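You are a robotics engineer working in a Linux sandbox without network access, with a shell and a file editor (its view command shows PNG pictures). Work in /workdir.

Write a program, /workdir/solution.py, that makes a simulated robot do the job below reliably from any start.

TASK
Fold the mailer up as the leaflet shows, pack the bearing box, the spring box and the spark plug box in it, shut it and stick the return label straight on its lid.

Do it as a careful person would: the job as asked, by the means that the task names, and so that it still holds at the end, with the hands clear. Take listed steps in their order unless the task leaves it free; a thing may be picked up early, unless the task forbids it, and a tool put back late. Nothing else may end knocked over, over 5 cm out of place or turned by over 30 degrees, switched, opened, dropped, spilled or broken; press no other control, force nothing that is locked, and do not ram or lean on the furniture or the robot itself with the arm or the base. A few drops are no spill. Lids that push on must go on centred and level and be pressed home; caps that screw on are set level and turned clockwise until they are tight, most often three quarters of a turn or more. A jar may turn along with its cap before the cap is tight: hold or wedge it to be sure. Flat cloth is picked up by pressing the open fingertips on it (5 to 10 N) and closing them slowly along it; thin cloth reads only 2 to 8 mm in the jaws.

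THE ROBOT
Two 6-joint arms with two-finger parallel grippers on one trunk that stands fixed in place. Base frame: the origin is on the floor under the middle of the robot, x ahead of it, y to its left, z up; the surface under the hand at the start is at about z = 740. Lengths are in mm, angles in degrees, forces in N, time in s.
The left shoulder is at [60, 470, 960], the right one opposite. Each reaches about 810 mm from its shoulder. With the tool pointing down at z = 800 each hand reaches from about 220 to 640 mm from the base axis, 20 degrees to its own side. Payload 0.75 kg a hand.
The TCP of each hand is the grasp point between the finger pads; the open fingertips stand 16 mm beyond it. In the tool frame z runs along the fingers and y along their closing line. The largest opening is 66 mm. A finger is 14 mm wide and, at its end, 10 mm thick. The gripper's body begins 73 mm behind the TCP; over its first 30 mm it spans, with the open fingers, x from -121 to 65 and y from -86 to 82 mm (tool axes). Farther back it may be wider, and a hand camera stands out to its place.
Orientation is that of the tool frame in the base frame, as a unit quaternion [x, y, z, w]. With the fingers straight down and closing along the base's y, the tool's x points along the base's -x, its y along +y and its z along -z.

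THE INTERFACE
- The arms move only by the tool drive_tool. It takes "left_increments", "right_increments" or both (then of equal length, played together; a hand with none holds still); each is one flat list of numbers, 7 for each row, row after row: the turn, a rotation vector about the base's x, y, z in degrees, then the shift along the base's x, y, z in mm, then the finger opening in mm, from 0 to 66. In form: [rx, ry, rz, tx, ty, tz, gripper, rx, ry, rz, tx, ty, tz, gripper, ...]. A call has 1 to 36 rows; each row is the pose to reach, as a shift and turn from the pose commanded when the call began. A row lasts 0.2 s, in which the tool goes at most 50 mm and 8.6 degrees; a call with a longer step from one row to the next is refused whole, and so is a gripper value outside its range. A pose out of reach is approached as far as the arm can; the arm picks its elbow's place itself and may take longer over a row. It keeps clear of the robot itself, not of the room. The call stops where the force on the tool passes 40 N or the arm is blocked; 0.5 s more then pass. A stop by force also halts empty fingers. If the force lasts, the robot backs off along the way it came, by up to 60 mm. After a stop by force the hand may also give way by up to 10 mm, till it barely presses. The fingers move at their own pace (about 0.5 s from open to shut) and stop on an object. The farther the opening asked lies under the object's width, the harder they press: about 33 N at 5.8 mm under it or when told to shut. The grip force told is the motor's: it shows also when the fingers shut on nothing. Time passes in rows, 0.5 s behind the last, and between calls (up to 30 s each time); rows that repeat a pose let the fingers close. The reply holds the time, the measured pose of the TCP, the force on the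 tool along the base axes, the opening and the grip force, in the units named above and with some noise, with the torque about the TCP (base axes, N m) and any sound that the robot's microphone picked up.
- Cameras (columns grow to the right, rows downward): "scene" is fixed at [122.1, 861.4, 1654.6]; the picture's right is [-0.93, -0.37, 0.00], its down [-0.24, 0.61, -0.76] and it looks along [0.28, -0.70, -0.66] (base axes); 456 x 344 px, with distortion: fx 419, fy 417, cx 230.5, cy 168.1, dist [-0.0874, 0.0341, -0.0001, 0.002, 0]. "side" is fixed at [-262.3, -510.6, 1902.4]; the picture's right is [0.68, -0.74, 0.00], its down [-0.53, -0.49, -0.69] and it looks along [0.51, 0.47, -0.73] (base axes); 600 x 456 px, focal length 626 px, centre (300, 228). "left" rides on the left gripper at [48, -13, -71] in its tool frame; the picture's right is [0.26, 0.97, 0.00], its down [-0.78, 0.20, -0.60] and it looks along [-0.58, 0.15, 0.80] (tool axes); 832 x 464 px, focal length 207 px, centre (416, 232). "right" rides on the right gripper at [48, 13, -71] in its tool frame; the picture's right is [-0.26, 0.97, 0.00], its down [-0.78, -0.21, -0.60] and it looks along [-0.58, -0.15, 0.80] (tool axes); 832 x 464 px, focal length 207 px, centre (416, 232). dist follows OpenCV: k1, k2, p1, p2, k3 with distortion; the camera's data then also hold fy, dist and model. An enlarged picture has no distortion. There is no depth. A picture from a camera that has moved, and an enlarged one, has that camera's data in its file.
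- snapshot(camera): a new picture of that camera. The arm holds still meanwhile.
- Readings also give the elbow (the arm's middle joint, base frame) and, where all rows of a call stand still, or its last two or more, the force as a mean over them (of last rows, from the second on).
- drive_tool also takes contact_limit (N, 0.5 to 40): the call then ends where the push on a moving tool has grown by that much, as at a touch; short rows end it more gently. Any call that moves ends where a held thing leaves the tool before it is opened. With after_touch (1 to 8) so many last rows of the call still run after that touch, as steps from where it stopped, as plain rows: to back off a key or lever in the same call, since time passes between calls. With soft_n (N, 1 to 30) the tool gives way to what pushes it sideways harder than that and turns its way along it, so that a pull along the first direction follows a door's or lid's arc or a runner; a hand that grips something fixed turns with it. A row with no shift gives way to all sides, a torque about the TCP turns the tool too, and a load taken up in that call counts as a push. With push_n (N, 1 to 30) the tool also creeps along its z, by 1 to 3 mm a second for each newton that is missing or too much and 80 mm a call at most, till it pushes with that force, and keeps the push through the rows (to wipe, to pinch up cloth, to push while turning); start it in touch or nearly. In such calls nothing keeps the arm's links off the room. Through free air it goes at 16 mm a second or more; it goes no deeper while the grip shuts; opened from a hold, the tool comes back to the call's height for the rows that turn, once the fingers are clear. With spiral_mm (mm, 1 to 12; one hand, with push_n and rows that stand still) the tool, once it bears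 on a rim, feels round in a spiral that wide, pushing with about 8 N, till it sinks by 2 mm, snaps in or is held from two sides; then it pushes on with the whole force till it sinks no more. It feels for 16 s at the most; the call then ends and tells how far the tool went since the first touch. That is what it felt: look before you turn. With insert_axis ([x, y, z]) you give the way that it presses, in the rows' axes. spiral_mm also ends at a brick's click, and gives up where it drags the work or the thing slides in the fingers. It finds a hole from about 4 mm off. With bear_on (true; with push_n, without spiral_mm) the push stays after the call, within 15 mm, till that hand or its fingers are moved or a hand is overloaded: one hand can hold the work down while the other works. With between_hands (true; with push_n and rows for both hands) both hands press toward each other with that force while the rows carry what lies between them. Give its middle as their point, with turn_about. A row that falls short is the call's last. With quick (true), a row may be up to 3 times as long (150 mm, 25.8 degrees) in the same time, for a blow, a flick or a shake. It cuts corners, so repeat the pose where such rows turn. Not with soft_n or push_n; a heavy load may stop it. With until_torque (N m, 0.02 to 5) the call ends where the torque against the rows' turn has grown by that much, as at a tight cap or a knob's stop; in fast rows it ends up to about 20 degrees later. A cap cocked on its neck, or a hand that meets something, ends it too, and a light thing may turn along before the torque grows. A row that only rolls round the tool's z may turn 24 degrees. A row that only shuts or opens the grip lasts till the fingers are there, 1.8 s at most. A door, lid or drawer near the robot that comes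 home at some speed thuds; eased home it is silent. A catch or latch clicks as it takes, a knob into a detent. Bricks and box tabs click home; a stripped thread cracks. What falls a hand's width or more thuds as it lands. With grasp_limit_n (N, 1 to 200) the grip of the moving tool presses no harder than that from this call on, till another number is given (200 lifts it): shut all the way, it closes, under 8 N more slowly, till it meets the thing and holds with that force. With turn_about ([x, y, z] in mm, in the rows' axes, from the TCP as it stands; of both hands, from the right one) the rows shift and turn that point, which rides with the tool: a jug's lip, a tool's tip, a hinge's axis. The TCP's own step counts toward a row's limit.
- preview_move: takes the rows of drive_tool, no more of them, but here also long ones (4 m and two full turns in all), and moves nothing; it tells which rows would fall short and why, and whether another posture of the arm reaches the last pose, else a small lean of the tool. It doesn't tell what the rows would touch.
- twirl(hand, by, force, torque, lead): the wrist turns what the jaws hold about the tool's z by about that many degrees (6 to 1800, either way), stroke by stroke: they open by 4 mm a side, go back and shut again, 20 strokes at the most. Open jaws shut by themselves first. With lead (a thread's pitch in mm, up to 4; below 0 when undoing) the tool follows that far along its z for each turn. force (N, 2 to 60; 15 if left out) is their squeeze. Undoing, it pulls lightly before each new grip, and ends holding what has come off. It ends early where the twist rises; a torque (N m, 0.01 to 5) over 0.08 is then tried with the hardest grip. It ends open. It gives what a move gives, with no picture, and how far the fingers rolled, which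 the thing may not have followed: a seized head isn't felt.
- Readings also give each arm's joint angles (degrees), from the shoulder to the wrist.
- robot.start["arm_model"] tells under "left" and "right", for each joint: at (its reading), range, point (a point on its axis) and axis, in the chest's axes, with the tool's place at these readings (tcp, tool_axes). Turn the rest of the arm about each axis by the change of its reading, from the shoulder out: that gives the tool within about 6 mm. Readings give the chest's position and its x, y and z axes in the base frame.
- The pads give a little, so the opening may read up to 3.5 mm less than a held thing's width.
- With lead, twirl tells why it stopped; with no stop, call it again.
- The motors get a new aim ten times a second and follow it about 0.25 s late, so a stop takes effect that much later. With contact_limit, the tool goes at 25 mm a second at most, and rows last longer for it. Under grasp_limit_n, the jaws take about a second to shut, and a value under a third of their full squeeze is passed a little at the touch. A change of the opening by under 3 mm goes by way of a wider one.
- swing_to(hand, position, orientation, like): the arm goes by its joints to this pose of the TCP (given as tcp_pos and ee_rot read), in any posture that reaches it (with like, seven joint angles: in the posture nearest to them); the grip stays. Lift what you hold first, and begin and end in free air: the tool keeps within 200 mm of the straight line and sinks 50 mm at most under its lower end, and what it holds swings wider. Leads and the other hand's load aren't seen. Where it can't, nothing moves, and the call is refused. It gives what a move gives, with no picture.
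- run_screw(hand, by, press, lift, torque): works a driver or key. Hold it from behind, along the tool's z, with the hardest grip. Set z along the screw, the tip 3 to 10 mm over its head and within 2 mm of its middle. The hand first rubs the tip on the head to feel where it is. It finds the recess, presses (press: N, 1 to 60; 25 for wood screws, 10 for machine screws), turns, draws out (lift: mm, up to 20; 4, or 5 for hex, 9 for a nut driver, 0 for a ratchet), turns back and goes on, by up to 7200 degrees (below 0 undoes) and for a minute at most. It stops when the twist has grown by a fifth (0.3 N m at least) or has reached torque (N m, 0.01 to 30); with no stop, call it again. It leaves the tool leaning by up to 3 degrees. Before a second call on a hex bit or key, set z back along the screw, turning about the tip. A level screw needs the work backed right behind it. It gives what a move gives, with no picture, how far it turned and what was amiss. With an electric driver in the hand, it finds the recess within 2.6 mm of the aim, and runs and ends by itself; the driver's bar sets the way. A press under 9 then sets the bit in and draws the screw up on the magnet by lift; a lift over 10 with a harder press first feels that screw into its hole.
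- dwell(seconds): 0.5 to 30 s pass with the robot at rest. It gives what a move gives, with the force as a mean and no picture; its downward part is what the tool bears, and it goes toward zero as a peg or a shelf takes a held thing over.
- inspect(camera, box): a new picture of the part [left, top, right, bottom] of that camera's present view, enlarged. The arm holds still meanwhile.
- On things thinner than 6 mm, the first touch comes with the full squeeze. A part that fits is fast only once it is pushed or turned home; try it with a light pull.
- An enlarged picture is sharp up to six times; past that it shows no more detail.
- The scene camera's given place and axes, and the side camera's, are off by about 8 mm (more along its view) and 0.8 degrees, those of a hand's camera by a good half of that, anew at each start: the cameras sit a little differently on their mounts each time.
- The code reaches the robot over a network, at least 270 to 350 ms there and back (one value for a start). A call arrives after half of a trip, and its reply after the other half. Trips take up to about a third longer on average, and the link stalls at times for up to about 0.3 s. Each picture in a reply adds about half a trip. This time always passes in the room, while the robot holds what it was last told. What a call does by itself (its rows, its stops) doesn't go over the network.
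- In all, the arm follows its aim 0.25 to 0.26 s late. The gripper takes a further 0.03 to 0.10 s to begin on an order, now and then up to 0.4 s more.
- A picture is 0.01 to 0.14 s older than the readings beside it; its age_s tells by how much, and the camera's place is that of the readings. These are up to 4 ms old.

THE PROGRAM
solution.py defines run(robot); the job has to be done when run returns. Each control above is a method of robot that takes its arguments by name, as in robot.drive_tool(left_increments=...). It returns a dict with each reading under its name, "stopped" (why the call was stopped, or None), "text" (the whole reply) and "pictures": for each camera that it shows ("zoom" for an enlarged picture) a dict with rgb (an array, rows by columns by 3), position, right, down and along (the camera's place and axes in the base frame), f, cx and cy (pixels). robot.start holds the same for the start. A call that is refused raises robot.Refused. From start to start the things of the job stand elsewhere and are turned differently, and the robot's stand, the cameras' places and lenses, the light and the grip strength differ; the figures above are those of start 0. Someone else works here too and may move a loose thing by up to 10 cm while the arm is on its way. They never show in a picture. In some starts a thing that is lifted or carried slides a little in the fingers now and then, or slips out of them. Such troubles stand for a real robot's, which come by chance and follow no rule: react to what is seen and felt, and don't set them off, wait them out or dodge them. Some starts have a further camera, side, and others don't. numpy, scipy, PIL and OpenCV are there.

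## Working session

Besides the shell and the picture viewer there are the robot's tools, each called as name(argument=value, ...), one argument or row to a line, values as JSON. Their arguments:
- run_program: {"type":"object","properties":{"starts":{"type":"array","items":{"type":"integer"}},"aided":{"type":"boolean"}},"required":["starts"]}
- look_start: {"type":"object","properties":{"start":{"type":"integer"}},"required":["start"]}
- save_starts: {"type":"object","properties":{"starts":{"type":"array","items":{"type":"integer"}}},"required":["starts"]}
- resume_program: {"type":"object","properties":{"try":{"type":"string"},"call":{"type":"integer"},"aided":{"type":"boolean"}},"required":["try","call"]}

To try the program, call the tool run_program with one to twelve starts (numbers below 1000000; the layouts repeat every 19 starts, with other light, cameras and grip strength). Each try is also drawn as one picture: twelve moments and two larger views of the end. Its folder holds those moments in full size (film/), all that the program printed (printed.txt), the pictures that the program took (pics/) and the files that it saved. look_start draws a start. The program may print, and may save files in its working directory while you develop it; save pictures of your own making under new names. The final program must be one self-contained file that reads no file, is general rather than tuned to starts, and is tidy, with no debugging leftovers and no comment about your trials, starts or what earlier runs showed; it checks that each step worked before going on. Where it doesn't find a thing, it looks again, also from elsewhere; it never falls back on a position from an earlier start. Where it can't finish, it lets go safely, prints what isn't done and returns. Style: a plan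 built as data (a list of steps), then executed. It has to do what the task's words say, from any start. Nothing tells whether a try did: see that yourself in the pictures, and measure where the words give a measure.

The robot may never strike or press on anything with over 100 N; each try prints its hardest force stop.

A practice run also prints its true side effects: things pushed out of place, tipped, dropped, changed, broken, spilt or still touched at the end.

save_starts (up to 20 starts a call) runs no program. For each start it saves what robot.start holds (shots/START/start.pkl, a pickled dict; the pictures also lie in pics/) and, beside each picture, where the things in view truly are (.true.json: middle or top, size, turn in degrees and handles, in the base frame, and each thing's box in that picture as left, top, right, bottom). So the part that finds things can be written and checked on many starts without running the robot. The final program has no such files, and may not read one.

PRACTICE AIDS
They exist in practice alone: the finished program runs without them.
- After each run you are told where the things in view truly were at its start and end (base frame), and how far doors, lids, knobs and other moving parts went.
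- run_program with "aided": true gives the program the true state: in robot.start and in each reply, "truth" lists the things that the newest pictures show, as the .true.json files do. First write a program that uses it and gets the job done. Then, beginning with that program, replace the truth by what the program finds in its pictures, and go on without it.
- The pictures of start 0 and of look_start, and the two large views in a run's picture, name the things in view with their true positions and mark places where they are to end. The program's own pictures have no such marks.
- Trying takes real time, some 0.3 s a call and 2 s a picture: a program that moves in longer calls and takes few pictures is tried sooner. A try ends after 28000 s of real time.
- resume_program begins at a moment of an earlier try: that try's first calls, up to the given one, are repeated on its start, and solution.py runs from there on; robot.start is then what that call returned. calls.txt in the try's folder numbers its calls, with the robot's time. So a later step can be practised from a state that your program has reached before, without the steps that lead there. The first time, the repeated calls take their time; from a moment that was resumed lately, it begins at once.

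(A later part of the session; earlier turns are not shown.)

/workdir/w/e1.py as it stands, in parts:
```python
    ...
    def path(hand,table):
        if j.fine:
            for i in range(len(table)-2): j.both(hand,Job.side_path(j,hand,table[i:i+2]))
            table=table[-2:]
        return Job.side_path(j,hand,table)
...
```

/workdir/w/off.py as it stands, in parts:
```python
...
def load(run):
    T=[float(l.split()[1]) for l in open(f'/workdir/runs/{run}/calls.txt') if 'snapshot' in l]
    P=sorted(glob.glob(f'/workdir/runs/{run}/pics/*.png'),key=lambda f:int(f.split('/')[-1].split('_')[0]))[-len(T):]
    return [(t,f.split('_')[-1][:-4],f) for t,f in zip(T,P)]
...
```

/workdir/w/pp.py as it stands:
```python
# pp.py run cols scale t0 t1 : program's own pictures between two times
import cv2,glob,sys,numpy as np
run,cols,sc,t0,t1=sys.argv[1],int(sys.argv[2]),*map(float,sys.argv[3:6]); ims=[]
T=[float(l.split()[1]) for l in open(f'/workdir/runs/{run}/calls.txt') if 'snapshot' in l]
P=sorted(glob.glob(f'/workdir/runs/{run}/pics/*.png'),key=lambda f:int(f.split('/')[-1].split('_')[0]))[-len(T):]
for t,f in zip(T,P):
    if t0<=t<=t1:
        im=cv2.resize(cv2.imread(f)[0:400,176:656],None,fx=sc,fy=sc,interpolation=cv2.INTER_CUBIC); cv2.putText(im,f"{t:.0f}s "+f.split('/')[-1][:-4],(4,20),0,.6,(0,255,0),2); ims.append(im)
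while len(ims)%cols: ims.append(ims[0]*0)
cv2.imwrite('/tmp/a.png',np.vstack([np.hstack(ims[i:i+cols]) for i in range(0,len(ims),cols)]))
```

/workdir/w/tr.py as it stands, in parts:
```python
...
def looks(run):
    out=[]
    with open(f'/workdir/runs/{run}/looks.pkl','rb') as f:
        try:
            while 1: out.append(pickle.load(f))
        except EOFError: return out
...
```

View /tmp/a.png

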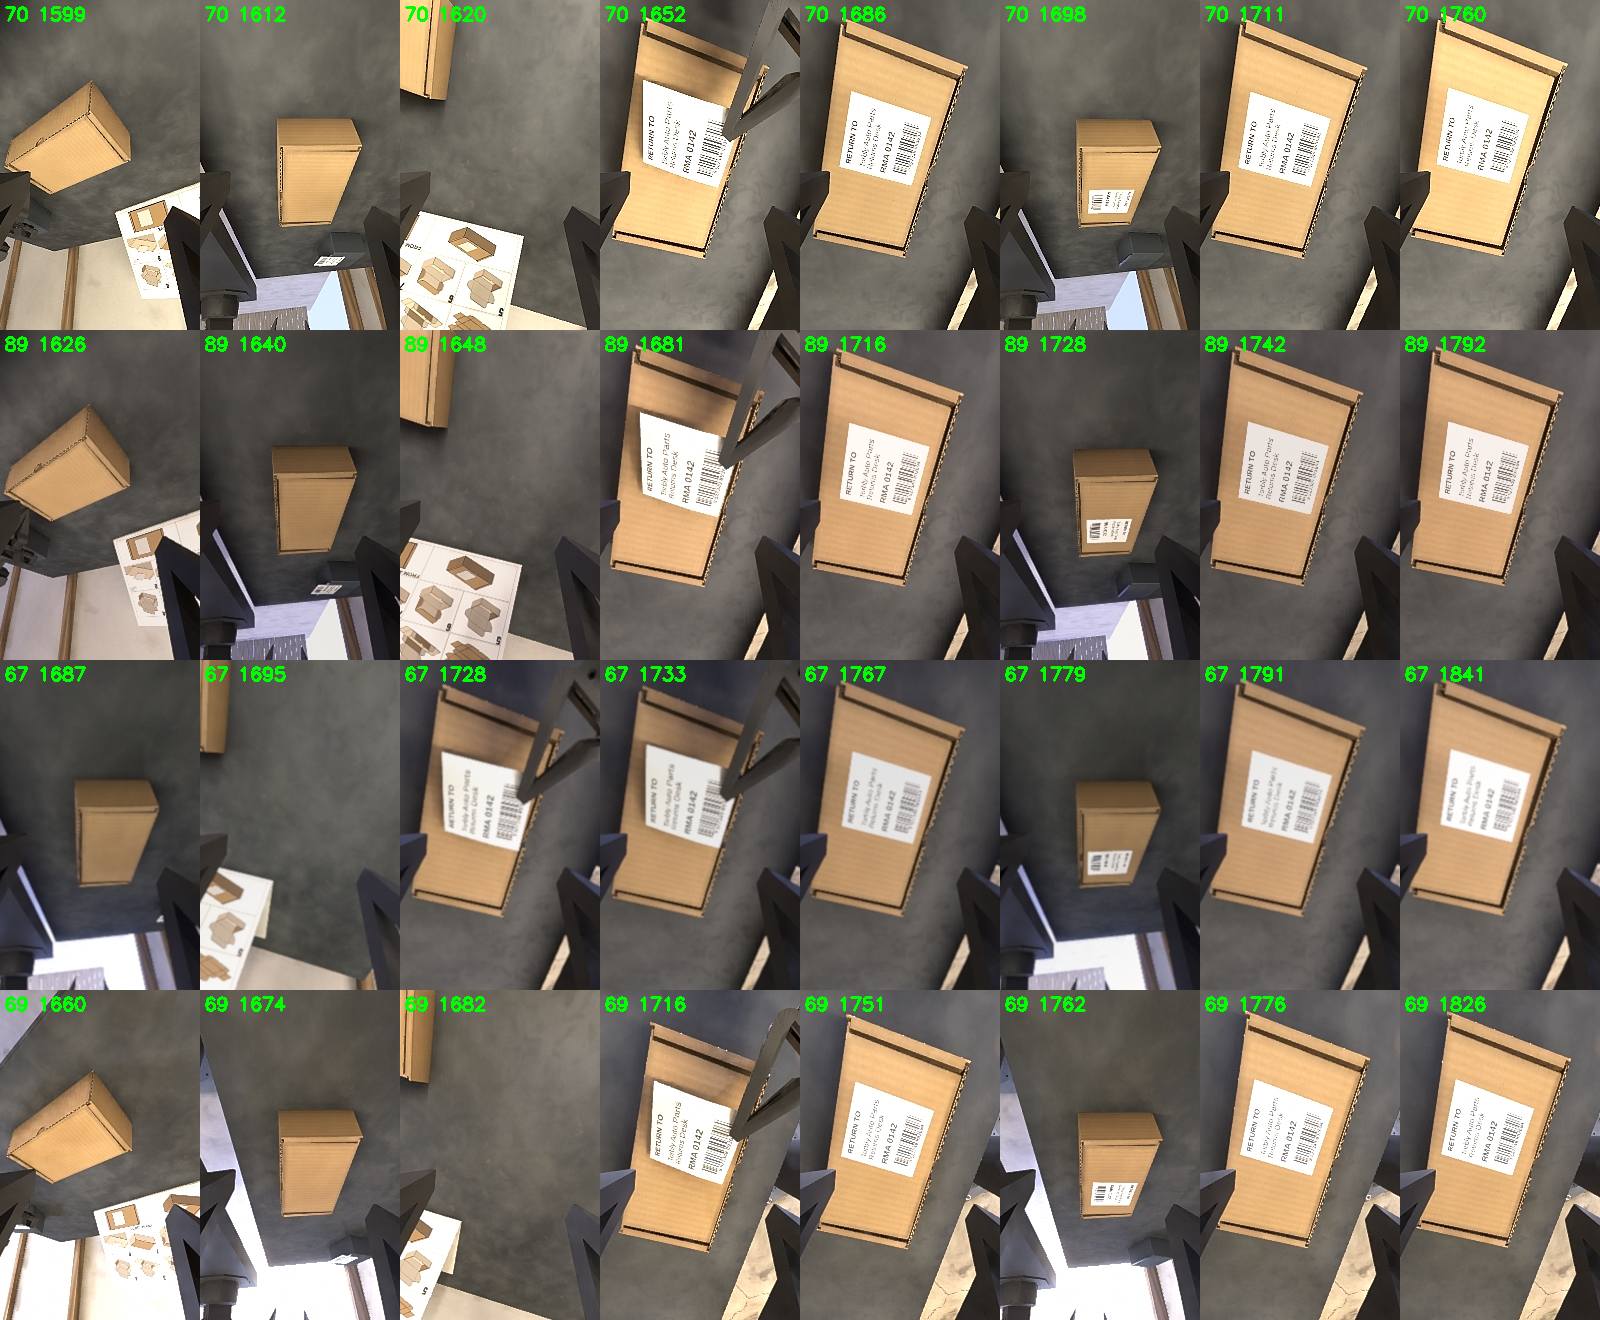

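```bash
cd /workdir; cat s/d_fold.py
```

```text
# ---------------------------------------------------------------- folding

PRESS, CLAMP_PRESS = 26.0, 15.0
FLAP_ROOM = block((-265, 265), (-62, 74), [20])
EAR_ROOM = np.vstack([block((-288, 288), (-60, 105), [20]), block((-264, 264), (-135, 150), [20])])
DRAG_SPOTS = [(name.format(hand), (s * x, y), bonus) for hand, s in SIDE.items() for name, x, y, bonus in (
    ('{} inner', 203, 0, 25), ('{} inner', 200, 38, 0), ('{} outer', 135, 30, 0), ('{} wing', 118, 183, 0),
    ('{} front ear', 126, -84, 0), ('front', 45, -88, 0), ('tuck', 45, 258, 0))]


def along(a, points):
    """Linear interpolation in a table of {angle: value}."""
    return vec([np.interp(a, list(points), column) for column in np.array([vec(v) for v in points.values()]).T])


class Flap:
    """A flap on a level hinge, as the flank of the shut fingers lifts it by its edge.

    panel: where the edge is; hinge: a point on the hinge; way: where the flap points when flat;
    reach: from there to the edge; stiff: the force that bends it; tilt: {angle: the hand's lean};
    camera: the side that the camera is on.
    """

    def __init__(self, panel, hinge, way, reach, stiff, tilt, camera):
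        self.panel, self.hinge, self.way, self.reach = panel, vec(*hinge, CARD / 2), way, reach
        self.stiff, self.tilt, self.camera = stiff, tilt, camera

    def angle(self, angles):
        """How far round the hinge the edge has come."""
        R, t = fold_up(angles)[self.panel]
        edge = R @ (self.hinge + self.way * self.reach) + t - self.hinge
        return np.degrees(np.arctan2(edge[2], edge @ self.way))

    def key(self, a, depth=0, gap=0, rise=0, squeeze=0, bend=0, down=0, rows=2, swing=False):
        """The edge lies `depth` up the flank; once the flap leans over, the fingertip bears on its face."""
        out, round_ = self.way * cosd(a) + Z * sind(a), Z * cosd(a) - self.way * sind(a)
        R = aim(lean(*along(a, self.tilt)), self.camera)
        flank = -np.sign(R[:, 1] @ self.way)
        over = (R[:, 1] * flank * FLANK - R[:, 2]) @ round_ < 0
        r, depth = (self.reach - depth, 0) if over else (self.reach, depth)
        return Key(self.hinge + out * r - round_ * CARD / 2 + self.way * gap + Z * rise, R, 0,
                   (round_ * bend - out * squeeze) * self.stiff - Z * down, rows,
                   (0, flank * (FINGER + FLANK * depth), -depth), swing)


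LID_FLAP = Flap('left wing', (-113, 56.5), Y, 158, 1.8, {0: (-4, -8), 25: (-13, 0), 50: (-20, 12), 80: (-26, 14)}, -X + Y * 0.3)
FRONT_FLAP = Flap('front', (88, -56.5), -Y, 63, 4.5, {0: (0, 10), 34: (3, 8), 60: (9, 5), 100: (18, -5)}, X)
FRONT_WALL = Flap('front', (45, -56.5), -Y, 63, 4.5,
                  {45: (-10, 3), 75: (-15, 0), 100: (-15, -11), 125: (-15, -24), 151: (-20, -32)}, -X)
SIDE_FLAP = {hand: Flap(f'{hand} inner', (s * 169.7, -2), s * X, 63.3, 2.5, {0: (-s * 9, 0), 52: (-s * 7, 0)}, Y)
             for hand, s in SIDE.items()}


class Holding(Watching):
    """One hand keeps the mailer in place while the other works. A hold is (hand, the way to hold, its details)."""

    def press(self, hand, spot, tilt, camera):
        """Press the blank to the table at this spot."""
        body, p = lean(*tilt), vec(*spot, CARD + 1.5)
        R = aim(body, camera)
        return [Key((SIDE[hand] * 190, -25, 110), R, 0, swing=True), Key(p + body * 80 + Z * 8), Key(p + Z * 8),
                Key(p, rows=2), Key(p, push=-Z * PRESS, rows=3)]

    def clamp(self, hand, x=42, tilt=36):
        """Take the front wall in the jaws and press the tray to the table with it."""
        s = SIDE[hand]
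        body = lean(s * tilt, 0)
        p, R = vec(s * x, -56.5, 45), aim(body, -s * X)
        return [Key((s * 190, -100, 150), R, 44, swing=True), Key(p + body * 70 - Y * 44), Key(p + body * 50 - Y * 4),
                Key(p - Y * 4), Key(p, grip=0, rows=5), Key(rows=2), Key(push=-Z * CLAMP_PRESS, rows=3)]

    def steady(self, hand):
        """Press on top of a side wall, clear of the lid and its wing."""
        s = SIDE[hand]
        p, R = vec(s * 101, 0, 68), aim(lean(s * 38, 0), -s * X)
        return [Key(p + (s * 90, -20, 80), R, 0, swing=True), Key(p + (s * 8, 0, 25)), Key(p + Z * 3, rows=3),
                Key(p, push=(-s * 4, 0, -24), rows=4)]

    def let_go(self):
        if not self.held:
            return
        (hand, how, *_), self.held = self.held, None
        s, (p, R) = SIDE[hand], self.where(hand)
        if how == 'clamp':
            keys = [Key(rows=3), Key(grip=24, rows=3), Key(p - R[:, 2] * 50, rows=4), Key(p - R[:, 2] * 70 - Y * 44),
                    Key((s * 190, -100, 150))]
        else:
            keys = [Key(rows=2), Key(p + Z * 12, rows=2), Key(p + Z * 12 - R[:, 2] * 80), Key((s * 190, -25, 140))]
        self.go(**{hand: keys})

    def secure(self, hold):
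        """Have the mailer held this way or not at all, and know where it is."""
        if hold != self.held or hold and self.m.astray(hold[0]) > 8:
            self.let_go()
        if not self.fresh:
            self.look()
        if hold != self.held:
            (hand, how, *details), before = hold, self.mailer
            self.held = hold
            self.go(**{hand: getattr(self, how)(hand, *details)})
            self.look()
            if np.linalg.norm(self.mailer.origin - before.origin) > 10 or abs(wrap(self.mailer.yaw - before.yaw)) > 6:
                raise Failed('the mailer has moved')
            if how == 'clamp' and self.m.opening(hand) > 8:
                raise Failed('the front wall is not between the jaws')

    def both(self, hand, keys, inward=0):
        """Play these keys while the holding hand takes up their sideways push."""
        press = Z * self.m.arms[OTHER[hand]].push[2] + inward
        self.go(**{hand: keys, OTHER[hand]: [Key(push=press - k.push * (0.8, 0.8, 0), rows=k.rows) for k in keys]})


class Sliding(Holding):
    """Moving the blank over the table."""

    def station(self, stage):
        """Where the mailer is to lie at a stage of the work: within reach, and clear of the leaflet and the feeder."""
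        x, y, yaw = (355, 50, -69) if stage in ('back', 'front') else (370, 20, -92)
        while stage == 'back' and x > 280 and self.leaflet.into(Frame(x, y, yaw).out(PANELS['tuck'][3]))[:, 1].max() > -18:
            x -= 5
        needed, feeder = filled([EAR_ROOM if stage == 'ears' else FLAP_ROOM]), [self.label.out(part) for part in FEEDER]
        while y < 130 and distance(Frame(x, y, yaw).out(needed), feeder) < 8:
            y += 5
        return Frame(x, y, yaw)

    def glide(self, goal, part, steps):
        """The blank's places on this part of the way to the goal, as it turns about its middle."""
        a, b, spin = self.mailer.moved(y=50), goal.moved(y=50), wrap(goal.yaw - self.mailer.yaw)
        return [Frame(*(a.origin + (b.origin - a.origin) * t)[:2], a.yaw + spin * t).moved(y=-50)
                for t in np.linspace(0, part, steps)]

    def standing(self, height=12):
        """The panels that stand this high over the table, as convex bodies."""
        slabs = [np.vstack([outline - Z * CARD / 2, outline + Z * CARD / 2]) @ R.T + t
                 for outline, (R, t) in zip(OUTLINES, fold_up(self.angles).values())]
        return [slab for slab in slabs if slab[:, 2].max() > height]

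    def drag_spot(self, hand, places):
        """The path of the flat spot farthest to this hand's side that it can follow along these places, and its axes."""
        placed, out = fold_up(self.angles), -SIDE[hand]
        paths = [(np.array([place.out((*spot, CARD + 3.5)) for place in places]), bonus) for name, spot, bonus in DRAG_SPOTS
                 if (placed[name][0] @ (*spot, 0) + placed[name][1])[2] < 4]
        standing = self.standing()
        for path, _ in sorted(paths, key=lambda option: -min(out * option[0][:, 1]) - option[1])[:6]:
            marks = [(path[i] + Z * z, places[i]) for i, z in ((0, 90), (0, 0), (len(path) // 2, 0), (-1, 0), (-1, 90))]
            for tilt, camera in (((0, 25), -X), ((0, 25), X), ((-22, 0), -out * Y), ((-18, 0), out * Y),
                                 ((14, 20), -X), ((26, 24), -X - out * Y / 2), ((-6, 3), -X)):
                R = aim(lean(tilt[0], out * tilt[1]), camera)
                if (all(self.room(hand, p, R, 0, map(place.out, standing)) > 6 for p, place in marks)
                        and self.m.can(hand, WORLD, [Key(marks[0][0], R, swing=True), *(Key(p) for p, _ in marks)])):
                    return path, R
        return None

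    def drag(self, goal):
        """Slide the blank under two fingertips, as far toward the goal as they can take it in one go."""
        spin, shift = abs(wrap(goal.yaw - self.mailer.yaw)), np.linalg.norm(goal.origin - self.mailer.origin)
        for part in min(1.15, 60 / (spin + 1)) * 0.8 ** np.arange(10):
            places = self.glide(goal, part, int(part * np.hypot(shift / 4.5, spin / 1.3)) + 3)
            left, right = (self.drag_spot(hand, places) for hand in HANDS)
            if left and right and min(left[0][:, 1] - right[0][:, 1]) > 215:
                break
        else:
            raise Failed('no two spots of the blank are in reach')
        keys = {}
        for hand, (path, R) in zip(HANDS, (left, right)):
            pulls = [Key(b, push=unit(b - a + 1e-6) * 6.6 - Z * 12, rows=1) for a, b in zip(path, path[1:])]
            keys[hand] = [Key(path[0] + Z * 90, R, 0, swing=True), Key(path[0] + Z * 10, rows=4), Key(path[0], rows=2),
                          Key(path[0], push=-Z * 12, rows=3), *pulls, Key(push=pulls[-1].push, rows=2), Key(rows=3),
                          Key(path[-1] + Z * 90)]
        self.go(WORLD, **keys)
        self.mailer = self.glide(goal, part * 0.85, 2)[-1]

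    def lies_at(self, goal):
        miss = goal.origin - self.mailer.origin
        return abs(miss[0]) < 8 and abs(miss[1]) < 10 and abs(wrap(goal.yaw - self.mailer.yaw)) < 3.5

    def slide(self, stage):
        goal = self.station(stage)
        for _ in range(12):
            if self.lies_at(goal):
                return
            self.drag(goal)
            self.look()
        raise Failed('the blank does not slide into place')

    def carry(self, stage):
        """Move the tray by the wall that is in the jaws."""
        goal, hand = self.station(stage), self.held[0]
        for _ in range(3):
            if self.lies_at(goal):
                return
            p, R = self.where(hand)
            rows = int(max(np.linalg.norm(goal.out(p) - self.mailer.out(p)) / 8, abs(wrap(goal.yaw - self.mailer.yaw)) / 2)) + 3
            self.go(**{hand: [Key(p + Z, rows=3)]})
            self.go(goal, **{hand: [Key(p + Z, R, rows=rows), Key(p, rows=2), Key(push=-Z * CLAMP_PRESS, rows=3)]})
            self.mailer = goal
            self.look()
        raise Failed('the tray does not slide into place')


class Folding(Sliding):
    """Making a tray of the blank."""

    def nick(self, hand, flap, squeeze, angle):
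        """Slide the fingertip along the table up to the edge and lift it by friction, so that it stays a little up."""
        self.go(**{hand: [flap.key(0, gap=8, rise=90, rows=None, swing=True), flap.key(0, gap=8, rise=8, rows=None),
                          flap.key(0, gap=6, rise=2), flap.key(0, gap=5, down=3)]})
        self.both(hand, [flap.key(0, squeeze=squeeze / 2, down=3, rows=3), flap.key(0, squeeze=squeeze, down=2, rows=2),
                         flap.key(0, squeeze=squeeze)]
                  + [flap.key(a, squeeze=squeeze, bend=min(a / 14, 1)) for a in angle * vec(0.08, 0.18, 0.32, 0.5, 0.75, 1)]
                  + [flap.key(angle * 0.7, squeeze=squeeze * 0.7, bend=0.6), flap.key(angle * 0.45, squeeze=0.5),
                     flap.key(angle * 0.45, gap=12), flap.key(angle * 0.45, gap=15, rise=50, rows=3)])

    def reach_behind(self, hand, flap, depth):
        """Bring the fingertip down behind the raised edge; tells the flap's angle."""
        rest = flap.angle(self.angles)
        self.go(**{hand: [flap.key(rest, depth, gap=14, rise=60, rows=None, swing=True), flap.key(rest, depth, gap=12, rows=None)]})
        return rest

    def ease(self, hand, flap, start, end, depth):
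        """Let the flap come back to rest against the finger, and leave it."""
        self.both(hand, [flap.key(a, depth, rows=1) for a in np.linspace(start, end, int((start - end) / 9) + 2)[1:]]
                  + [flap.key(end, depth, gap=12), flap.key(end, depth, gap=15, rise=depth + 35)])

    def lift(self, hand, flap, angle, depth, squeeze, seconds):
        """Bend a nicked flap on to this angle and keep it there a while."""
        depth = min(depth, flap.reach * sind(flap.angle(self.angles)) - 1.5)
        start = self.reach_behind(hand, flap, depth)
        self.both(hand, [flap.key(start, depth, squeeze=squeeze / 2, rows=3)]
                  + [flap.key(a, depth, squeeze=squeeze * np.interp(a, (35, 75), (1, 0)), bend=min((a - start) / 25, 1))
                     for a in np.linspace(start, angle, int((angle - start) / 11) + 2)[1:]])
        self.m.wait(seconds)
        self.ease(hand, flap, angle, angle * 0.42, depth)

    def bear(self, panel, angles, spot, R, gap=0, force=2, rows=2, beside=()):
        """The shut fingers bear on the outer face of a panel, or of those beside it, with their tips at this spot."""
        placed = fold_up(angles)
        Rf, tf = placed[panel]
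        p, normal = Rf @ vec(*spot, 0) + tf, Rf[:, 2]
        off = stand_off(p, R, np.vstack([FACES[name] @ placed[name][0].T + placed[name][1] for name in (panel, *beside)]), -normal)
        return Key(p - normal * (off + gap), R, 0, normal * (0 if gap else force), rows)

    def set_back_wall(self):
        """Bend the back wall far over, so that it springs back to upright."""
        def key(a, bend=1, **how):
            x, y, bent, force, *tilt = along(a, {90: (-114, 198, 8, 2, -32, 22), 105: (-104, 176, 7, 2.5, -40, 24),
                                                 120: (-88, 148, 5, 3, -44, 26), 134: (-72, 112, 0, 5, -38, 24),
                                                 140: (-70, 109, 0, 5.5, -34, 20), 144: (-70, 109, 0, 10 + 2 * self.tries, -33, 19)})
            push = self.bear('back', {'back': a, 'lid': bent * bend}, (x, y), aim(lean(*tilt), LID_FLAP.camera),
                             force=force, beside=['lid', 'left wing'], **how)
            push.push -= Z * bend * np.interp(a, (110, 144), (0, 4))
            return push
        rest = min(self.reach_behind('left', LID_FLAP, 13), 80)
        self.both('left', [LID_FLAP.key(a, 13, squeeze=np.interp(a, (35, 75), (1, 0)), bend=(a - rest) / (85 - rest))
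                           for a in np.linspace(rest, 85, 7)] + [key(a) for a in (92, 100, 107, 114, 120, 125, 130, 134, 140, 144)])
        self.m.wait(15)
        end = key(82, 0, gap=12)
        self.go(left=[key(a, 0, gap=1, rows=1) for a in np.linspace(142, 88, 11)] + [end, Key(end.p + (-90, 0, 30))])

    def set_front_wall(self):
        rest = self.reach_behind('left', FRONT_WALL, 10)
        self.both('left', [FRONT_WALL.key(a, 10, bend=np.interp(a, (rest, 100, 140, 151), (0.1, 1, 1, 1.7)),
                                          squeeze=np.interp(a, (40, 80), (0.5, 0))) for a in np.linspace(rest, 151, 12)])
        self.m.wait(15)
        self.ease('left', FRONT_WALL, 151, 80, 10)

    def push_over(self, hand, key, start, angle, seconds=15):
        """Push a small flap from its angle far over, keep it there and let it come back to square."""
        out, first, last = X * SIDE[hand], key(start, gap=10), key(80, gap=12)
        self.go(**{hand: [Key(first.p + out * 50 + Z * 80, first.R, 0, swing=True), Key(first.p + out * 8 + Z * 22), first]
                   + [key(a) for a in np.linspace(start, angle, 12)]})
        self.m.wait(seconds)
        self.go(**{hand: [key(a, gap=2, rows=1) for a in np.linspace(angle, 85, 8)] + [last, Key(last.p + out * 25 + Z * 22), Key(last.p + out * 60 + Z * 70)]})

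    def fold_ear(self, hand, wall, angle=155, seconds=15):
        s, w, ear = SIDE[hand], 1 if wall == 'back' else -1, f'{hand} {wall} ear'
        poses = {'front': {0: (-1, 47, 50), 80: (-12, 48, 3), 155: (0, 43, 21)},
                 'back': {0: (0, 42, -60), 80: (-20, 42, 6), 155: (-21, 37, -3)}}[wall]

        def key(a, **how):
            return self.bear(ear, {**self.angles, ear: a}, (s * (138 - w * 4), w * 74), slant(*along(a, poses), s), **how)
        self.push_over(hand, key, self.angles[ear], angle, seconds)

    def nudge_back_wall(self, hand):
        """Folding the ears has pushed the back wall out: stand it up again."""
        s = SIDE[hand]

        def key(a, **how):
            return self.bear(f'{hand} wing', {'back': a, 'lid': 3}, (s * 122, 178), slant(9, 20, 5, s), force=1, **how)
        start, end = key(min(66, self.angles['back'] - 4), gap=8), key(82, gap=8, rows=4)
        self.go(**{hand: [Key(start.p + (s * 90, 0, 30), start.R, 0, swing=True), start] + [key(a) for a in (72, 80, 88, 93, 93)]
                   + [end, Key(end.p + (s * 90, 0, 30))]})

    def side_key(self, hand, outer, top, inner, reach, tilt, grip=0, force=0, squeeze=0, gap=0, rows=2):
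        """The inner finger bears on the inner wall, its tip `reach` from that wall's hinge."""
        s, total = SIDE[hand], outer + top + inner
        Rf, tf = fold_up({f'{hand} outer': outer, f'{hand} top': top, f'{hand} inner': inner})[f'{hand} inner']
        R = turn(Y * s * tilt) @ aim(lean(0, -12), polar(90 - s * np.interp(total, (45, 70, 210, 240), (0, 15, 15, 0))))
        depth = 60 - reach if total + tilt < 105 else 0
        flank = (FINGER + FLANK * depth) * np.interp(total + tilt, (170, 190), (1, 0))
        p = Rf @ vec(s * (173.1 + reach + depth), -4, 0) + tf + X * s * gap
        return Key(p, R, grip, Rf[:, 2] * force - Rf[:, 0] * s * squeeze, rows,
                   (0, -s * np.sign(R[0, 1]) * (grip / 2 + flank), -depth))

    def side_path(self, hand, table):
        return [self.side_key(hand, *row) for (a, _), (b, n) in zip(table, table[1:])
                for row in np.linspace(a, b, n + 1)[1:]]

    def raise_side(self, hand):
        """Stand the side flap up by its edge, and let it spring back part of the way."""
        outer, curl = self.angles[f'{hand} outer'], self.angles[f'{hand} inner']
        start = self.side_key(hand, outer, curl, curl, 50, 4, gap=12, rows=None)
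        self.go(**{hand: [Key(start.p + Z * 80, start.R, 0, at=start.at, swing=True), start]})
        rising = [((2, 12, 26, 50, 6, 0, 2, 5), 4), ((13, 13, 28, 50, 10, 0, 2, 3), 3), ((45, 15, 32, 50, 16, 0, 2, 1), 4),
                  ((88, 17, 36, 52, 16, 0, 2, 0), 6)]
        self.both(hand, self.side_path(hand, [((outer, curl, curl, 50, 4, 0, 0, 0), 0), ((outer, curl, curl, 50, 4, 0, 0, 6), 2),
                                              *(row for row in rising if row[0][0] > outer - 10)]))
        self.m.wait(4)
        end = self.side_key(hand, 44, 8, 20, 50, 16, gap=14)
        self.both(hand, self.side_path(hand, [rising[-1], ((44, 8, 20, 50, 16, 0, 0, 0), 8)]) + [end, Key(end.p + Z * 40, at=end.at)])

    def roll_side(self, hand):
        """Roll the side over the ears. The push begins close to the narrow top, so that the hinge under it creases first."""
        s, outer, curl = SIDE[hand], self.angles[f'{hand} outer'], self.angles[f'{hand} inner']
        top, inner = curl * 0.7, curl * 1.3
        start = self.side_key(hand, outer, top, inner, 12, 9, 56)
        self.go(**{hand: [Key(start.p + (s * 14, 0, 70), start.R, 56, at=start.at, swing=True), Key(start.p + (s * 10, 0, 8), at=start.at)]})
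        path = [((outer, top, inner, 12, 9, 56, 0, 0), 0), ((outer, top, inner, 12, 9, 56, 3, 0), 3),
                ((90, top + 8, inner + 4, 12, 14, 56, 6, -1), 6), ((91, 64, inner + 8, 12, 14, 56, 11, -2), 5),
                ((91, 97, min(inner + 8, 56), 13, 8, 56, 12, -2), 5)]
        self.both(hand, self.side_path(hand, path))
        self.m.wait(4)
        self.go(**{hand: self.side_path(hand, [path[-1], ((90, 96, 54, 32, 4, 44, 5, 0), 4), ((90, 90, 68, 45, -2, 30, 4, 0), 3)])})
        self.lock_side(hand)

    def lock_side(self, hand):
        """Pinch the double wall and rock the jaws, which draws the inner wall down, till its tabs click home."""
        s = SIDE[hand]

        def key(tilt, grip, rows):
            return Key((s * 99, -5, 36), turn(Y * s * tilt) @ aim(lean(0, -12), Y), grip, rows=rows, at=(0, 0, -14))
        for tilt in (9, 11, 13):
            self.go(**{hand: [key(tilt, 24, 3), key(tilt, 0, 5), key(tilt, 0, 1), key(-4 - tilt, 0, 7), key(-4 - tilt, 0, 2)]})
            if 'click' in self.m.heard:
                break
        self.go(**{hand: [key(0, 12, 3), key(0, 30, 3)]})
        self.seat_side(hand)

    def seat_side(self, hand):
        """Press on the fold till the tabs are home."""
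        s = SIDE[hand]
        p, R = vec(s * 99, -6, 67.5), aim(lean(0, -12), Y)
        self.go(**{hand: [Key(p + (s, 0, 22), R), Key(p + Z * 15, grip=0, rows=4), Key(p + Z * 3, rows=3), Key(p, push=-Z * 28, rows=6),
                          Key(push=-Z * 28, rows=6), Key(p + Z * 2, rows=3), Key(p + (s * 20, 0, 50))]})
```

```bash
cd /workdir; cat runs/074_start58/printed.txt; cat w/t3.py; cat w/mk.py; cat w/ed.py
```

```text
402 s, fold the back wall up: the mailer is not clearly seen
457 s, fold the back wall up: the mailer is not clearly seen
The mailer is folded, packed, shut and labelled.
exec(open('/workdir/w/dry.py').read())
if sys.argv[1]=='env':
    SAMP={n:p[:1] for n,p in SAMP.items()}
    for k in sys.argv[2:]: j=dry(int(k),skip=[lambda k:k[2] in PANELS or k[2]=='table' or k[2][0]=='R' or k[1:]==('fing','label')],limit=6)
else: j=dry(int(sys.argv[1]),lambda i,s:str(i) in sys.argv[2:])
import sys,pickle,glob,os
# usage: mk.py FROM TO TRUTH [run_start]   (FROM -1: from the start)
fr,to,tr=map(int,sys.argv[1:4]); head=f'FROM,TO,TRUTH={fr},{to},{tr}\n'
if len(sys.argv)>4:
    d='/workdir/runs/'+sys.argv[4]; t=pickle.load(open(f'{d}/state{fr}.pkl','rb'))['time']
    c=min([(abs(float(l.split()[1])-t),int(l.split()[0])) for l in open(d+'/calls.txt') if l[0].isdigit()])[1]
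    head+=f'RESUME={os.path.basename(d)!r}\n'; print('resume',os.path.basename(d),c)
parts=sorted(glob.glob('/workdir/s/[a-w]_*.py'))+['/workdir/s/x_dev.py']
parts+=sys.argv[5:]
open('/workdir/solution.py','w').write(head+''.join(open(p).read() for p in parts))
def sub(p,*pairs):
    p='/workdir/s/'+p; s=open(p).read()
    for a,b in zip(pairs[::2],pairs[1::2]):
        if isinstance(a,tuple):
            i=s.index(a[0]); j=s.index(a[1],i) if a[1] else len(s); s=s[:i]+b+s[j:]
        else:
            assert a in s,a; s=s.replace(a,b)
    open(p,'w').write(s)
```

```bash
cd /workdir; ls runs/073_start46; grep -n "^== *[6789] \|^== *10 " -A4 runs/073_start46/log.txt | cut -c1-220 | head -40; head -c 1500 runs/073_start46/log.txt
```

```text
calls.txt
film
film.png
log.txt
looks.pkl
pics
printed.txt
solution.py
state0.pkl
state1.pkl
state10.pkl
state11.pkl
state12.pkl
state13.pkl
state14.pkl
state15.pkl
state16.pkl
state17.pkl
state18.pkl
state19.pkl
state2.pkl
state20.pkl
state21.pkl
state22.pkl
state23.pkl
state24.pkl
state25.pkl
state26.pkl
state27.pkl
state28.pkl
state29.pkl
state3.pkl
state30.pkl
state31.pkl
state32.pkl
state33.pkl
state34.pkl
state4.pkl
state5.pkl
state6.pkl
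state7.pkl
state8.pkl
state9.pkl
v
37:== 6 t218 raise the back wall
38-        t229 l[-108,241,4] e[1,2,1] F3
39-        t233 l[-105,127,135] e[1,1,-2] F10 r[-2,-4,5] e[0,1,0] F20
40-        t248 l[-108,220,114] e[-1,-2,2] F4 r[-2,-4,5] e[-1,1,0] F27
41-        t253 l[-220,23,243] e[1,1,-2] g66 F6
--
44:== 7 t261 turn the blank
45-        t268 r[191,-27,141] e[1,-2,1] F9
46-        t275 l[-220,22,245] e[0,0,0] g66 F6 r[183,-124,244] e[0,2,-1] g66 F7
47-    look[35, 36]  [357.1  43.9 290. ] back=31  ERR [-0.8  0.   0.1] 
48:== 8 t276 lift the front edge
49-        t292 l[14,14,4] e[-1,-1,0] F23
50-        t293 r[184,-125,245] e[0,0,0] g66 F3
51-        t299 r[138,-187,275] e[-1,1,0] g66 F7
52-    look[37, 38]  [358.1  43.4 289.9] back=31  ERR [ 0.2 -0.7  0. ] 
--
58:== 9 t327 raise the front wall
59-        t335 r[86,-142,5] e[-2,1,2] F3
60-        t340 r[89,-56,55] e[3,1,0] F5 l[13,14,4] e[-1,0,-1] F18
61-        t345 r[88,-131,80] e[1,0,1] F4 l[13,14,4] e[0,0,0] F13
62-        t348 r[182,-124,243] e[-1,1,-2] g66 F7
--
65:== 10 t356 fold the back wall up
66-        t363 l[-188,-25,141] e[2,0,1] F7
67-        t373 l[-220,22,245] e[1,0,0] g66 F6 r[183,-124,245] e[0,1,0] g66 F5
68-    look[43, 44]  [357.6  43.  290.1] front=53 back=31  ERR [-1.2 -0.7 -0. ] 
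69-        t386 r[212,1,2] e[-2,1,-2] F31
== 0 t0 look round
hits [96 54 97 88 96 88 97 88 95 91 93 85 97 84 97 82 97 87 98 85]
    box [18, 19] bearing box [409.5 368.1  -5.9] 0.5 [ 4. -5.] 1 z [740.0, 759.0] tilt 0
    box [18, 19] spring box [452.  524.1 157.7] 0.29 [ 6. -5.] 3 z [740.0, 758.0] tilt 0
    box [18, 19] spark plug box [298.5 343.8  38.4] 0.44 [ 4. -2.] -1 z [740.0, 762.0] tilt 0
survey [ 0.5 -3.3 -0.7] {'left': array([ 0.3, -0. , -0.1, -2.7, -1. ,  1.2, -0. , -0.1,  0.1, -1.1, -0.7,  0.6,  0.2]), 'right': array([-2.5, -0.2,  0.5,  4.3,  2.4, -1.7,  0.2, -0.1, -0.1,  5. , -1.1, -3.2,  0.2])} [704.  26. -92.] [ 446.5 -314.4  -83.3]
== 1 t87 move the bearing box out of the way
        t98 l[-218,-40,244] e[0,1,-1] g66 F6 r[210,-67,245] e[-1,1,0] g66 F4
    look[20, 21]  [329.9  35.8 273.8]   ERR [-0.9  0.1  0. ] 
== 2 t99 move the spring box out of the way
== 3 t99 move the spark plug box out of the way
        t112 l[1,-1,110] e[1,-1,0] g66 F4
    box [21, 22] spark plug box [297.5 341.7  38.3] 1.0 [ 4. -4.] -1 z [740.0, 762.0] tilt 0
        t115 l[2,0,46] e[2,0,1] g66 F3
    box [22, 23] spark plug box [297.4 341.6  38.1] 1.0 [ 3. -4.] -1 z [740.0, 762.0] tilt 0
        t121 l[-1,-1,8] e[-1,-1,-2] g23 F5
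        t123 l[-1,1,99] e[-1,1,-1] g23 F6
        t128 l[3,1,10] e[3,1,-1] g23 F4
        t131 l[2,0,109] e[2,0,-1] g66 F6
    box [23, 24] spark plug box [319.5 413.6  90.8] 1.0 [ 3. -4.] 0 z [740.0, 762.0] tilt 0
== 4 t133 lay the blank square
        t141 l[-218,-41,246] e[0,0,1] g66 F4 r[210,-68
```

```bash
cd /workdir; cat w/dry.py | head -80; cat s/x_dev.py
```

```text
import glob
for f in sorted(glob.glob('/workdir/s/[a-w]_*.py'))+['/workdir/s/x_dry.py']: exec(open(f).read())
LEAF={0:(801,41,-91),1:(760,136,-84),2:(787,62,-83),4:(832,39,-92),7:(800,83,-92),9:(768,13,-86),10:(761,61,-86),11:(688,77,-86),12:(796,25,-88),13:(761,181,-86),16:(791,-37,-82),5:(860,55,-94),14:(866,1,-88),15:(790,60,-90)}
_k=Flap.key
def _key(s,a,*x,**k):
    r=_k(s,a,*x,**k); r.a={'back' if 'wing' in s.panel else s.panel:a}; return r
Flap.key=_key
def _wrap(cls,name,f):
    g=getattr(cls,name)
    def w(s,*x,**k):
        r=g(s,*x,**k); r.a=f(*x); return r
    setattr(cls,name,w)
_wrap(Folding,'bear',lambda p,a,*x:dict(a))
_wrap(Folding,'side_key',lambda h,o,t,i,*x:{f'{h} outer':o,f'{h} top':t,f'{h} inner':i})
_wrap(Shutting,'tuck_key',lambda l,t,*x:{'lid':l,'tuck':t})
_wrap(Shutting,'lid_key',lambda l,*x:{'lid':l,'tuck':90})
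RES={'lift the lid end':{'back':5.5},'raise the back wall':{'back':42},'lift the front edge':{'front':11},'raise the front wall':{'front':50},'fold the back wall up':{'back':84},'fold the front wall up':{'front':86},
 'stand the back wall upright':{'back':88},'crease the tuck':{'tuck':50},'shut the lid':{'lid':90,'tuck':90}}
for h in HANDS: RES.update({f'fold the {h} front ear in':{f'{h} front ear':92},f'fold the {h} back ear in':{f'{h} back ear':92,'back':78},f'raise the {h} side':{},f'lift the {h} side flap':{f'{h} top':5,f'{h} inner':11},f'roll the {h} side over and lock it':{f'{h} {n}':90 for n in('outer','top','inner')},f'fold the {h} wing in':{f'{h} wing':93}})
class DryJob(Job):
    TRIES=1
    def __init__(s,k):
        Job.__init__(s,DryMotion()); s.m.job=s; T=layout(k); F=lambda n,z=TABLE:Frame(*T[n]['centre'][:2],T[n]['yaw'],z)
        s.mailer=F('mailer'); s.label=F('return label',815); s.boxes={n:F(n) for n in BOXES}; s.leaflet=Frame(*LEAF.get(k,(765,60,-90))).moved(y=-96); s.live={}; s.busy=None; s.drags=0; s.moved=0
    def shoot(s,*h): s.m.time+=1+len(h)*.5; return []
    def track(s,b,d):
        s.angles.update(b); s.live={}; return True
    def sight(s,n,p,k): s.first=False; return p
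    def find_label(s,v): pass
    def grips(s,n): return True
    def survey(s): s.errors=True
    def sight_label(s,v,*a): return None if v is s.views else np.zeros(3)
    def draw(s,n,p,R,way,far):
        s.busy=n; b=s.boxes[n]; print('draw',n,way,far); s.first=True; Job.draw(s,n,p,R,way,far); s.boxes[n]=Frame(*(b.origin+way*far)[:2],b.yaw); s.busy=None
    def drag(s,g): s.drags+=1; Job.drag(s,g)
    def pick(s,n,l): s.busy=n; s.first=True; s.moved+=len(l)>1; return Job.pick(s,n,l)
    def go(s,frame=None,*a,**k): s.last=frame; Job.go(s,frame,*a,**k)
    def find_box(s,n,v):
        if not s.first and s.last is not WORLD: s.boxes[n]=s.last or s.mailer.moved(SLOTS[n][0],4,90); s.busy=None
        s.first=False; return 1
def measure(v,n,b,p): return p,1
def dry(k,sel=lambda i,st:True,skip=(),limit=10):
    j=DryJob(k)
    for i,st in enumerate(make_plan()):
        if i==0: j.errors=True; continue
        st.tries=1; j.step=st; j.m.limit=limit if sel(i,st) else -99; t=j.m.time
        try: j.perform(st)
        except Failed as e: print(k,i,'FAILED',st.what,e); return j
        r=j.m.report(skip)
        if r: print(k,i,st.what,'|',r)
    print(k,'time',round(j.m.time),'drags',j.drags,'staged',j.moved,[j.station(n).origin[:2].astype(int).tolist() for n in('back','front','ears','tray')])
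    return j
def search_best(f,x0,sd,n=400,seed=0):
    r=np.random.default_rng(seed)
    def val(x):
        d=f(x)
        return -1e3 if d is None else -4*np.log(np.exp(-np.clip(list(d.values()),-40,60)/4).sum())
    x=vec(x0); v=val(x); s=1.
    for i in range(n):
        y=x+r.normal(size=len(x))*sd*s*(r.random(len(x))<.6); w=val(y)
        if w>v: x,v=y,w
        s=max(.12,1-i/n)
    d=f(x); print(x.round(0),round(v,1),[(k,round(c)) for k,c in sorted(d.items(),key=lambda i:i[1])[:6]] if d else None); return x

# ---- dev harness
import pickle, sys, os, glob
np.set_printoptions(precision=1, suppress=True, linewidth=200)
TN={'front wall':'front','back wall':'back','lid':'lid','tuck flap':'tuck'}
for _h in HANDS: TN.update({f'{_h} {a}':f'{_h} {b}' for a,b in (('outer wall','outer'),('wall top','top'),('inner wall','inner'),('front ear','front ear'),('back ear','back ear'),('lid wing','wing'))})
def true_angles(T): return {TN[t['name'][7:]]:t['now'] for t in T if 'now' in t and t['name'][7:] in TN}
def tied(A):
    A=dict(A)
    for h in HANDS:
        t,i=A.pop(h+' top',None),A.pop(h+' inner',None)
        if t is not None and i is not None: A[h+' inner']=(t+i)/2
    return A
def short(A): return ' '.join(f"{''.join(w[0] for w in n.split()) if ' ' in n else n}={a:.0f}" for n,a in A.items() if abs(a)>=1.5)
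def true_pose(T,angles):
    m=T.get('mailer'); src,dst=([(0,0)],[m['centre'][:2]]) if m else ([],[]); pl=fold_up(angles)
    for t in T.values():
        n=TN.get(t['name'][7:])
        if n and n.split()[-1] in('outer','inner','top','front','back','lid'):
            R,tt=pl[n]; o=PANELS[n][3]; c=(o.min(0)+o.max(0))/2
            if n.endswith('inner'): c[0]=np.sign(c[0])*204.3
            src.append((R@c+tt)[:2]); dst.append(t['centre'][:2])
    if len(src)<3: return None
    a,b=np.array(src)@[1,1j],np.array(dst)@[1,1j]; z=((b-b.mean())*np.conj(a-a.mean())).sum(); z/=abs(z); o=b.mean()-z*a.mean()
    return Frame(o.real,o.imag,np.degrees(np.angle(z)))
def f3(F): return np.r_[F.origin[:2],F.yaw]
def log(*a):
    with open('log.txt','a') as f: print(*a,file=f)
class Spy:
    "the robot, recording"
    def __init__(s,r): s.r=r; s.Refused=r.Refused; s.start=r.start; s.T={}; s.new={}; s.n=0; s.pics=[]; s.all={}; os.makedirs('v',exist_ok=True)
    def __getattr__(s,n):
        def f(**k):
            r=getattr(s.r,n)(**k)
            if n in('snapshot','inspect'):
                T={t['name']:t for t in r.get('truth',[])}; s.T.update(T); s.new.update(T); s.all[s.n]=T; p=dict(r['pictures'][k['camera'] if n=='snapshot' else 'zoom']); p['png']=cv2.imencode('.png',p.pop('rgb')[:,:,::-1])[1]
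                pickle.dump(dict(pic=p,hand=k['camera'],truth=T,reply=s.last,step=s.job.i,errors=s.job.errors),open(f'v/{s.n:03d}.pkl','wb')); s.pics.append(s.n); s.n+=1
            else:
                s.last={a:b for a,b in r.items() if a not in('pictures','arm_model','truth')}
                x=[l for l in r['text'].split('\n') if l and not l.startswith(('left_','right_','chest','time','stops so')) and 'joints allow' not in l and 'of its own' not in l]
                if x: log(f"      t{r['time']:.0f}",*x)
            return r
        return f
KEEP=('errors','mailer','label','leaflet','angles','boxes','held','bias','label_grip','A','locked','loads')
Motion.measured=lambda m,h: m.arms[h].tips(m.arms[h].read(m.reply)+m.arms[h].offset)
class DevJob(Job):
    i=-1; bias=None; label_grip=None; A={}
    def go(s,frame=None,carrying=False,**keys):
        try: Job.go(s,frame,carrying,**keys)
        finally:
            F=frame or s.mailer
            if s.i>0: log(f"        t{s.m.reply['time']:.0f}",*[f"{h[0]}{F.into(s.m.measured(h)[0]).round().astype(int).tolist()} e{(F.R.T@(s.m.measured(h)[0]-s.m.arms[h].tips()[0])).round().astype(int).tolist()}".replace(', ',',')+(f" g{s.m.opening(h):.0f}" if s.m.opening(h)>1 else '')+f" F{np.linalg.norm(s.m.reply[h+'_force']):.0f}" for h in keys])
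    def sight_label(s,views,place,*a):
        r=Job.sight_label(s,views,place,*a); t=s.m.robot.new.get('return label'); log('    label',s.m.robot.n-1,r,*([t['centre'],t.get('yaw'),t.get('tilt'),'place',f3(place)] if t else [])); return r
    def look(s,*a): s.m.robot.pics=[]; return Job.look(s,*a)
    def shoot(s,*h): s.m.robot.new={}; return Job.shoot(s,*h)
    def true(s):
        T={}
        for n in s.m.robot.pics[-4:]: T.update(s.m.robot.all[n])
        s.A=true_angles(T.values()); P=true_pose(T,{**s.angles,**s.A}); s.A=tied(s.A)
        if P and s.bias is None: s.bias=f3(s.mailer)-f3(P); s.bias[2]=wrap(s.bias[2])
        return P and Frame(*(f3(P)+s.bias))
    def track(s,bends,doubtful):
        before=(f3(s.mailer),dict(s.angles)); ok=Job.track(s,bends,doubtful); P=s.true(); m=s.m.robot.new.get('mailer',{})
        with open('looks.pkl','ab') as f: pickle.dump(dict(step=s.i,pics=s.m.robot.pics,bends=bends,doubtful=list(doubtful),before=before,pose=P and f3(P),angles=dict(s.A),got=(f3(s.mailer),dict(s.angles)),held=s.held,tilt=m.get('tilt')),f)
        e=f3(s.mailer)-f3(P or s.mailer); e[2]=wrap(e[2]); E={n:s.angles[n]-a for n,a in s.A.items()}; bad={n:d for n,d in E.items() if abs(d)>10}
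        log(f"    look{s.m.robot.pics}",'' if ok else 'UNSEEN',f3(s.mailer),short(s.angles),f"TILT {m['tilt']}" if m.get('tilt') else '','ERR',e,short({n:d for n,d in E.items() if abs(d)>3}))
        if P and (bad or not ok or abs(e).max()>4):
            print('TRACK',s.i,s.m.robot.pics,ok,e,short(bad))
            if TRUTH: s.mailer=P; s.angles={**s.angles,**bends,**s.A}; return True
        return ok
    def probe(s,tag='',only='',print=print):
        r=s.m.robot.snapshot(camera='scene'); A=true_angles(r['truth'])
        print(tag,' '.join(f"{''.join(w[0] for w in n.split())}={a:.1f}" for n,a in sorted(A.items()) if any(w in n for w in only.split(','))),*[f"{h[0]}{s.mailer.into(s.m.measured(h)[0])} g{s.m.opening(h):.1f} F{s.mailer.R.T@s.m.reply[h+'_force']}" for h in s.free_hands()],*[l for l in s.m.reply['text'].split('\n') if 'heard' in l]); return A
    def find_box(s,name,views):
        r=Job.find_box(s,name,views); t=s.m.robot.new.get(name); F=s.boxes[name]
        log('    box',s.m.robot.pics[-2:],name,f3(F),round(r,2),*([(F.origin[:2]-t['centre'][:2]).round(),round(wrap(F.yaw-t['yaw'],90)),'z',t['foot_top_z'],'tilt',t['tilt']] if t else [])); return r
def dev(st):
    if st.action is not Job.survey: st.action=getattr(DevJob,st.action.__name__)
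    return st
_cal=calibrate
def calibrate(shots):
    global align; _al=align
    def align(*a): r=_al(*a); log('hits',(r[2]*100).astype(int)); return r
    try: return _cal(shots)
    finally: align=_al
def run(robot):
    sp=Spy(robot); sp.last={a:b for a,b in robot.start.items() if a not in('pictures','arm_model','truth')}; j=sp.job=DevJob(Motion(sp)); plan=make_plan()
    if FROM>=0:
        S=pickle.load(open(f'/workdir/runs/{RESUME[:3]}_{os.getcwd().split("_")[-1]}/state{FROM}.pkl','rb')); sp.last=S['last']
        for k,v in S['job'].items(): setattr(j,k,Frame(*v[1:]) if type(v)==tuple and v[0]=='F' else v)
        j.boxes={n:Frame(*v) for n,v in j.boxes.items()}
        for h in HANDS: j.m.arms[h].__dict__.update(S['arms'][h])
    if 'experiment' in globals(): j.i=FROM; return experiment(j,plan)
    for j.i,st in list(enumerate(plan))[max(FROM,0):TO]:
        d={k:getattr(j,k) for k in KEEP}; d['boxes']={n:f3(F) for n,F in d['boxes'].items()}
        pickle.dump(dict(time=j.m.reply['time'],last=sp.last,job={k:('F',*f3(v),v.origin[2]) if isinstance(v,Frame) else v for k,v in d.items()},arms={h:a.__dict__ for h,a in j.m.arms.items()}),open(f'state{j.i}.pkl','wb'))
        log(f"== {j.i} t{j.m.reply['time']:.0f}",st.what)
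        try:
            j.perform(dev(st))
            if j.i==0: j.true(); log('survey',j.bias,j.errors,f3(j.leaflet),f3(j.label))
        except Failed as e: print('FAILED',j.i,st.what,e,'|',short(j.angles)); log('FAILED',e); break
        if j.tries: print(j.i,st.what,'tries',j.tries+1)
    else:
        print('END',short(j.angles))
    j.finish()
    for cam in ('side','scene'):
        if cam in robot.start['pictures'] or FROM>=0:
            try: sp.snapshot(camera=cam)
            except robot.Refused: pass
```

```bash
cd /workdir; python3 - <<'E'
import glob,pickle,os
for d in sorted(glob.glob('runs/07[0-3]_*')+glob.glob('runs/06[89]_*')):
    f=d+'/looks.pkl'
    if not os.path.exists(f): continue
    L=[]
    with open(f,'rb') as h:
        while True:
            try: L.append(pickle.load(h))
            except EOFError: break
    s=lambda st,k:[ (round(l['got'][1][k]),round(l['angles'].get(k,-1))) for l in L if l['step']==st]
    if s(6,'back'): print(d[5:],'6:',s(6,'back')[-2:],'10:',s(10,'back')[:1],'tilt',[ (l['step'],l['tilt']) for l in L if l['tilt']][:3])
E
grep -h "^hits" runs/07[0-3]_*/log.txt | python3 -c "
import sys,numpy as np
for l in sys.stdin:
    h=np.array(l[6:-2].split(),float); print(int(np.median(h)),int(np.sort(h)[1]),end=' | ')"
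```

```text
070_start20 6: [(31, 29)] 10: [(30, -1)] tilt []
070_start21 6: [(30, 30)] 10: [(30, -1)] tilt [(23, 1)]
070_start23 6: [(31, 30)] 10: [(31, -1)] tilt []
070_start24 6: [(32, 30)] 10: [(31, -1)] tilt [(23, 1)]
070_start26 6: [(31, 30)] 10: [(31, -1)] tilt []
070_start28 6: [(32, 31)] 10: [(31, -1)] tilt []
070_start29 6: [(31, 31)] 10: [(31, -1)] tilt []
070_start30 6: [(29, 30)] 10: [(28, -1)] tilt []
070_start32 6: [(31, 30)] 10: [(31, -1)] tilt []
070_start33 6: [(31, 30)] 10: [(31, -1)] tilt []
070_start35 6: [(29, 29)] 10: [(29, -1)] tilt [(23, 1)]
073_start38 6: [(32, 30)] 10: [(30, -1)] tilt []
073_start41 6: [(30, 30)] 10: [(29, -1)] tilt []
073_start43 6: [(32, 30)] 10: [(31, -1)] tilt [(25, 1)]
073_start44 6: [(32, 30)] 10: [(29, -1)] tilt []
073_start46 6: [(31, 30)] 10: [(31, -1)] tilt []
073_start47 6: [(31, 31)] 10: [(31, -1)] tilt []
073_start50 6: [(32, 31)] 10: [(31, -1)] tilt []
073_start52 6: [(32, 30)] 10: [(31, -1)] tilt []
073_start53 6: [(30, 30)] 10: [(30, -1)] tilt [(25, 1)]
073_start54 6: [(32, 30)] 10: [(31, -1)] tilt []
073_start55 6: [(31, 30)] 10: [(31, -1)] tilt []
073_start56 6: [(31, 30)] 10: [(29, -1)] tilt []
89 85 | 95 91 | 92 89 | 96 88 | 95 87 | 94 88 | 95 89 | 96 92 | 94 75 | 95 90 | 90 81 | 91 85 | 97 93 | 94 85 | 90 85 | 96 94 | 95 91 | 96 93 | 93 83 | 94 88 | 94 81 | 92 82 | 88 80 | 95 89 | 91 86 | 94 82 | 93 88 | 96 92 | 92 82 | 95 88 | 93 87 | 95 87 | 93 83 | 97 95 | 96 90 | 96 88 | 
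```

```bash
cd /workdir; python3 w/pp.py 074_start58 5 0.62 300 520
```

```text
(no output)
```

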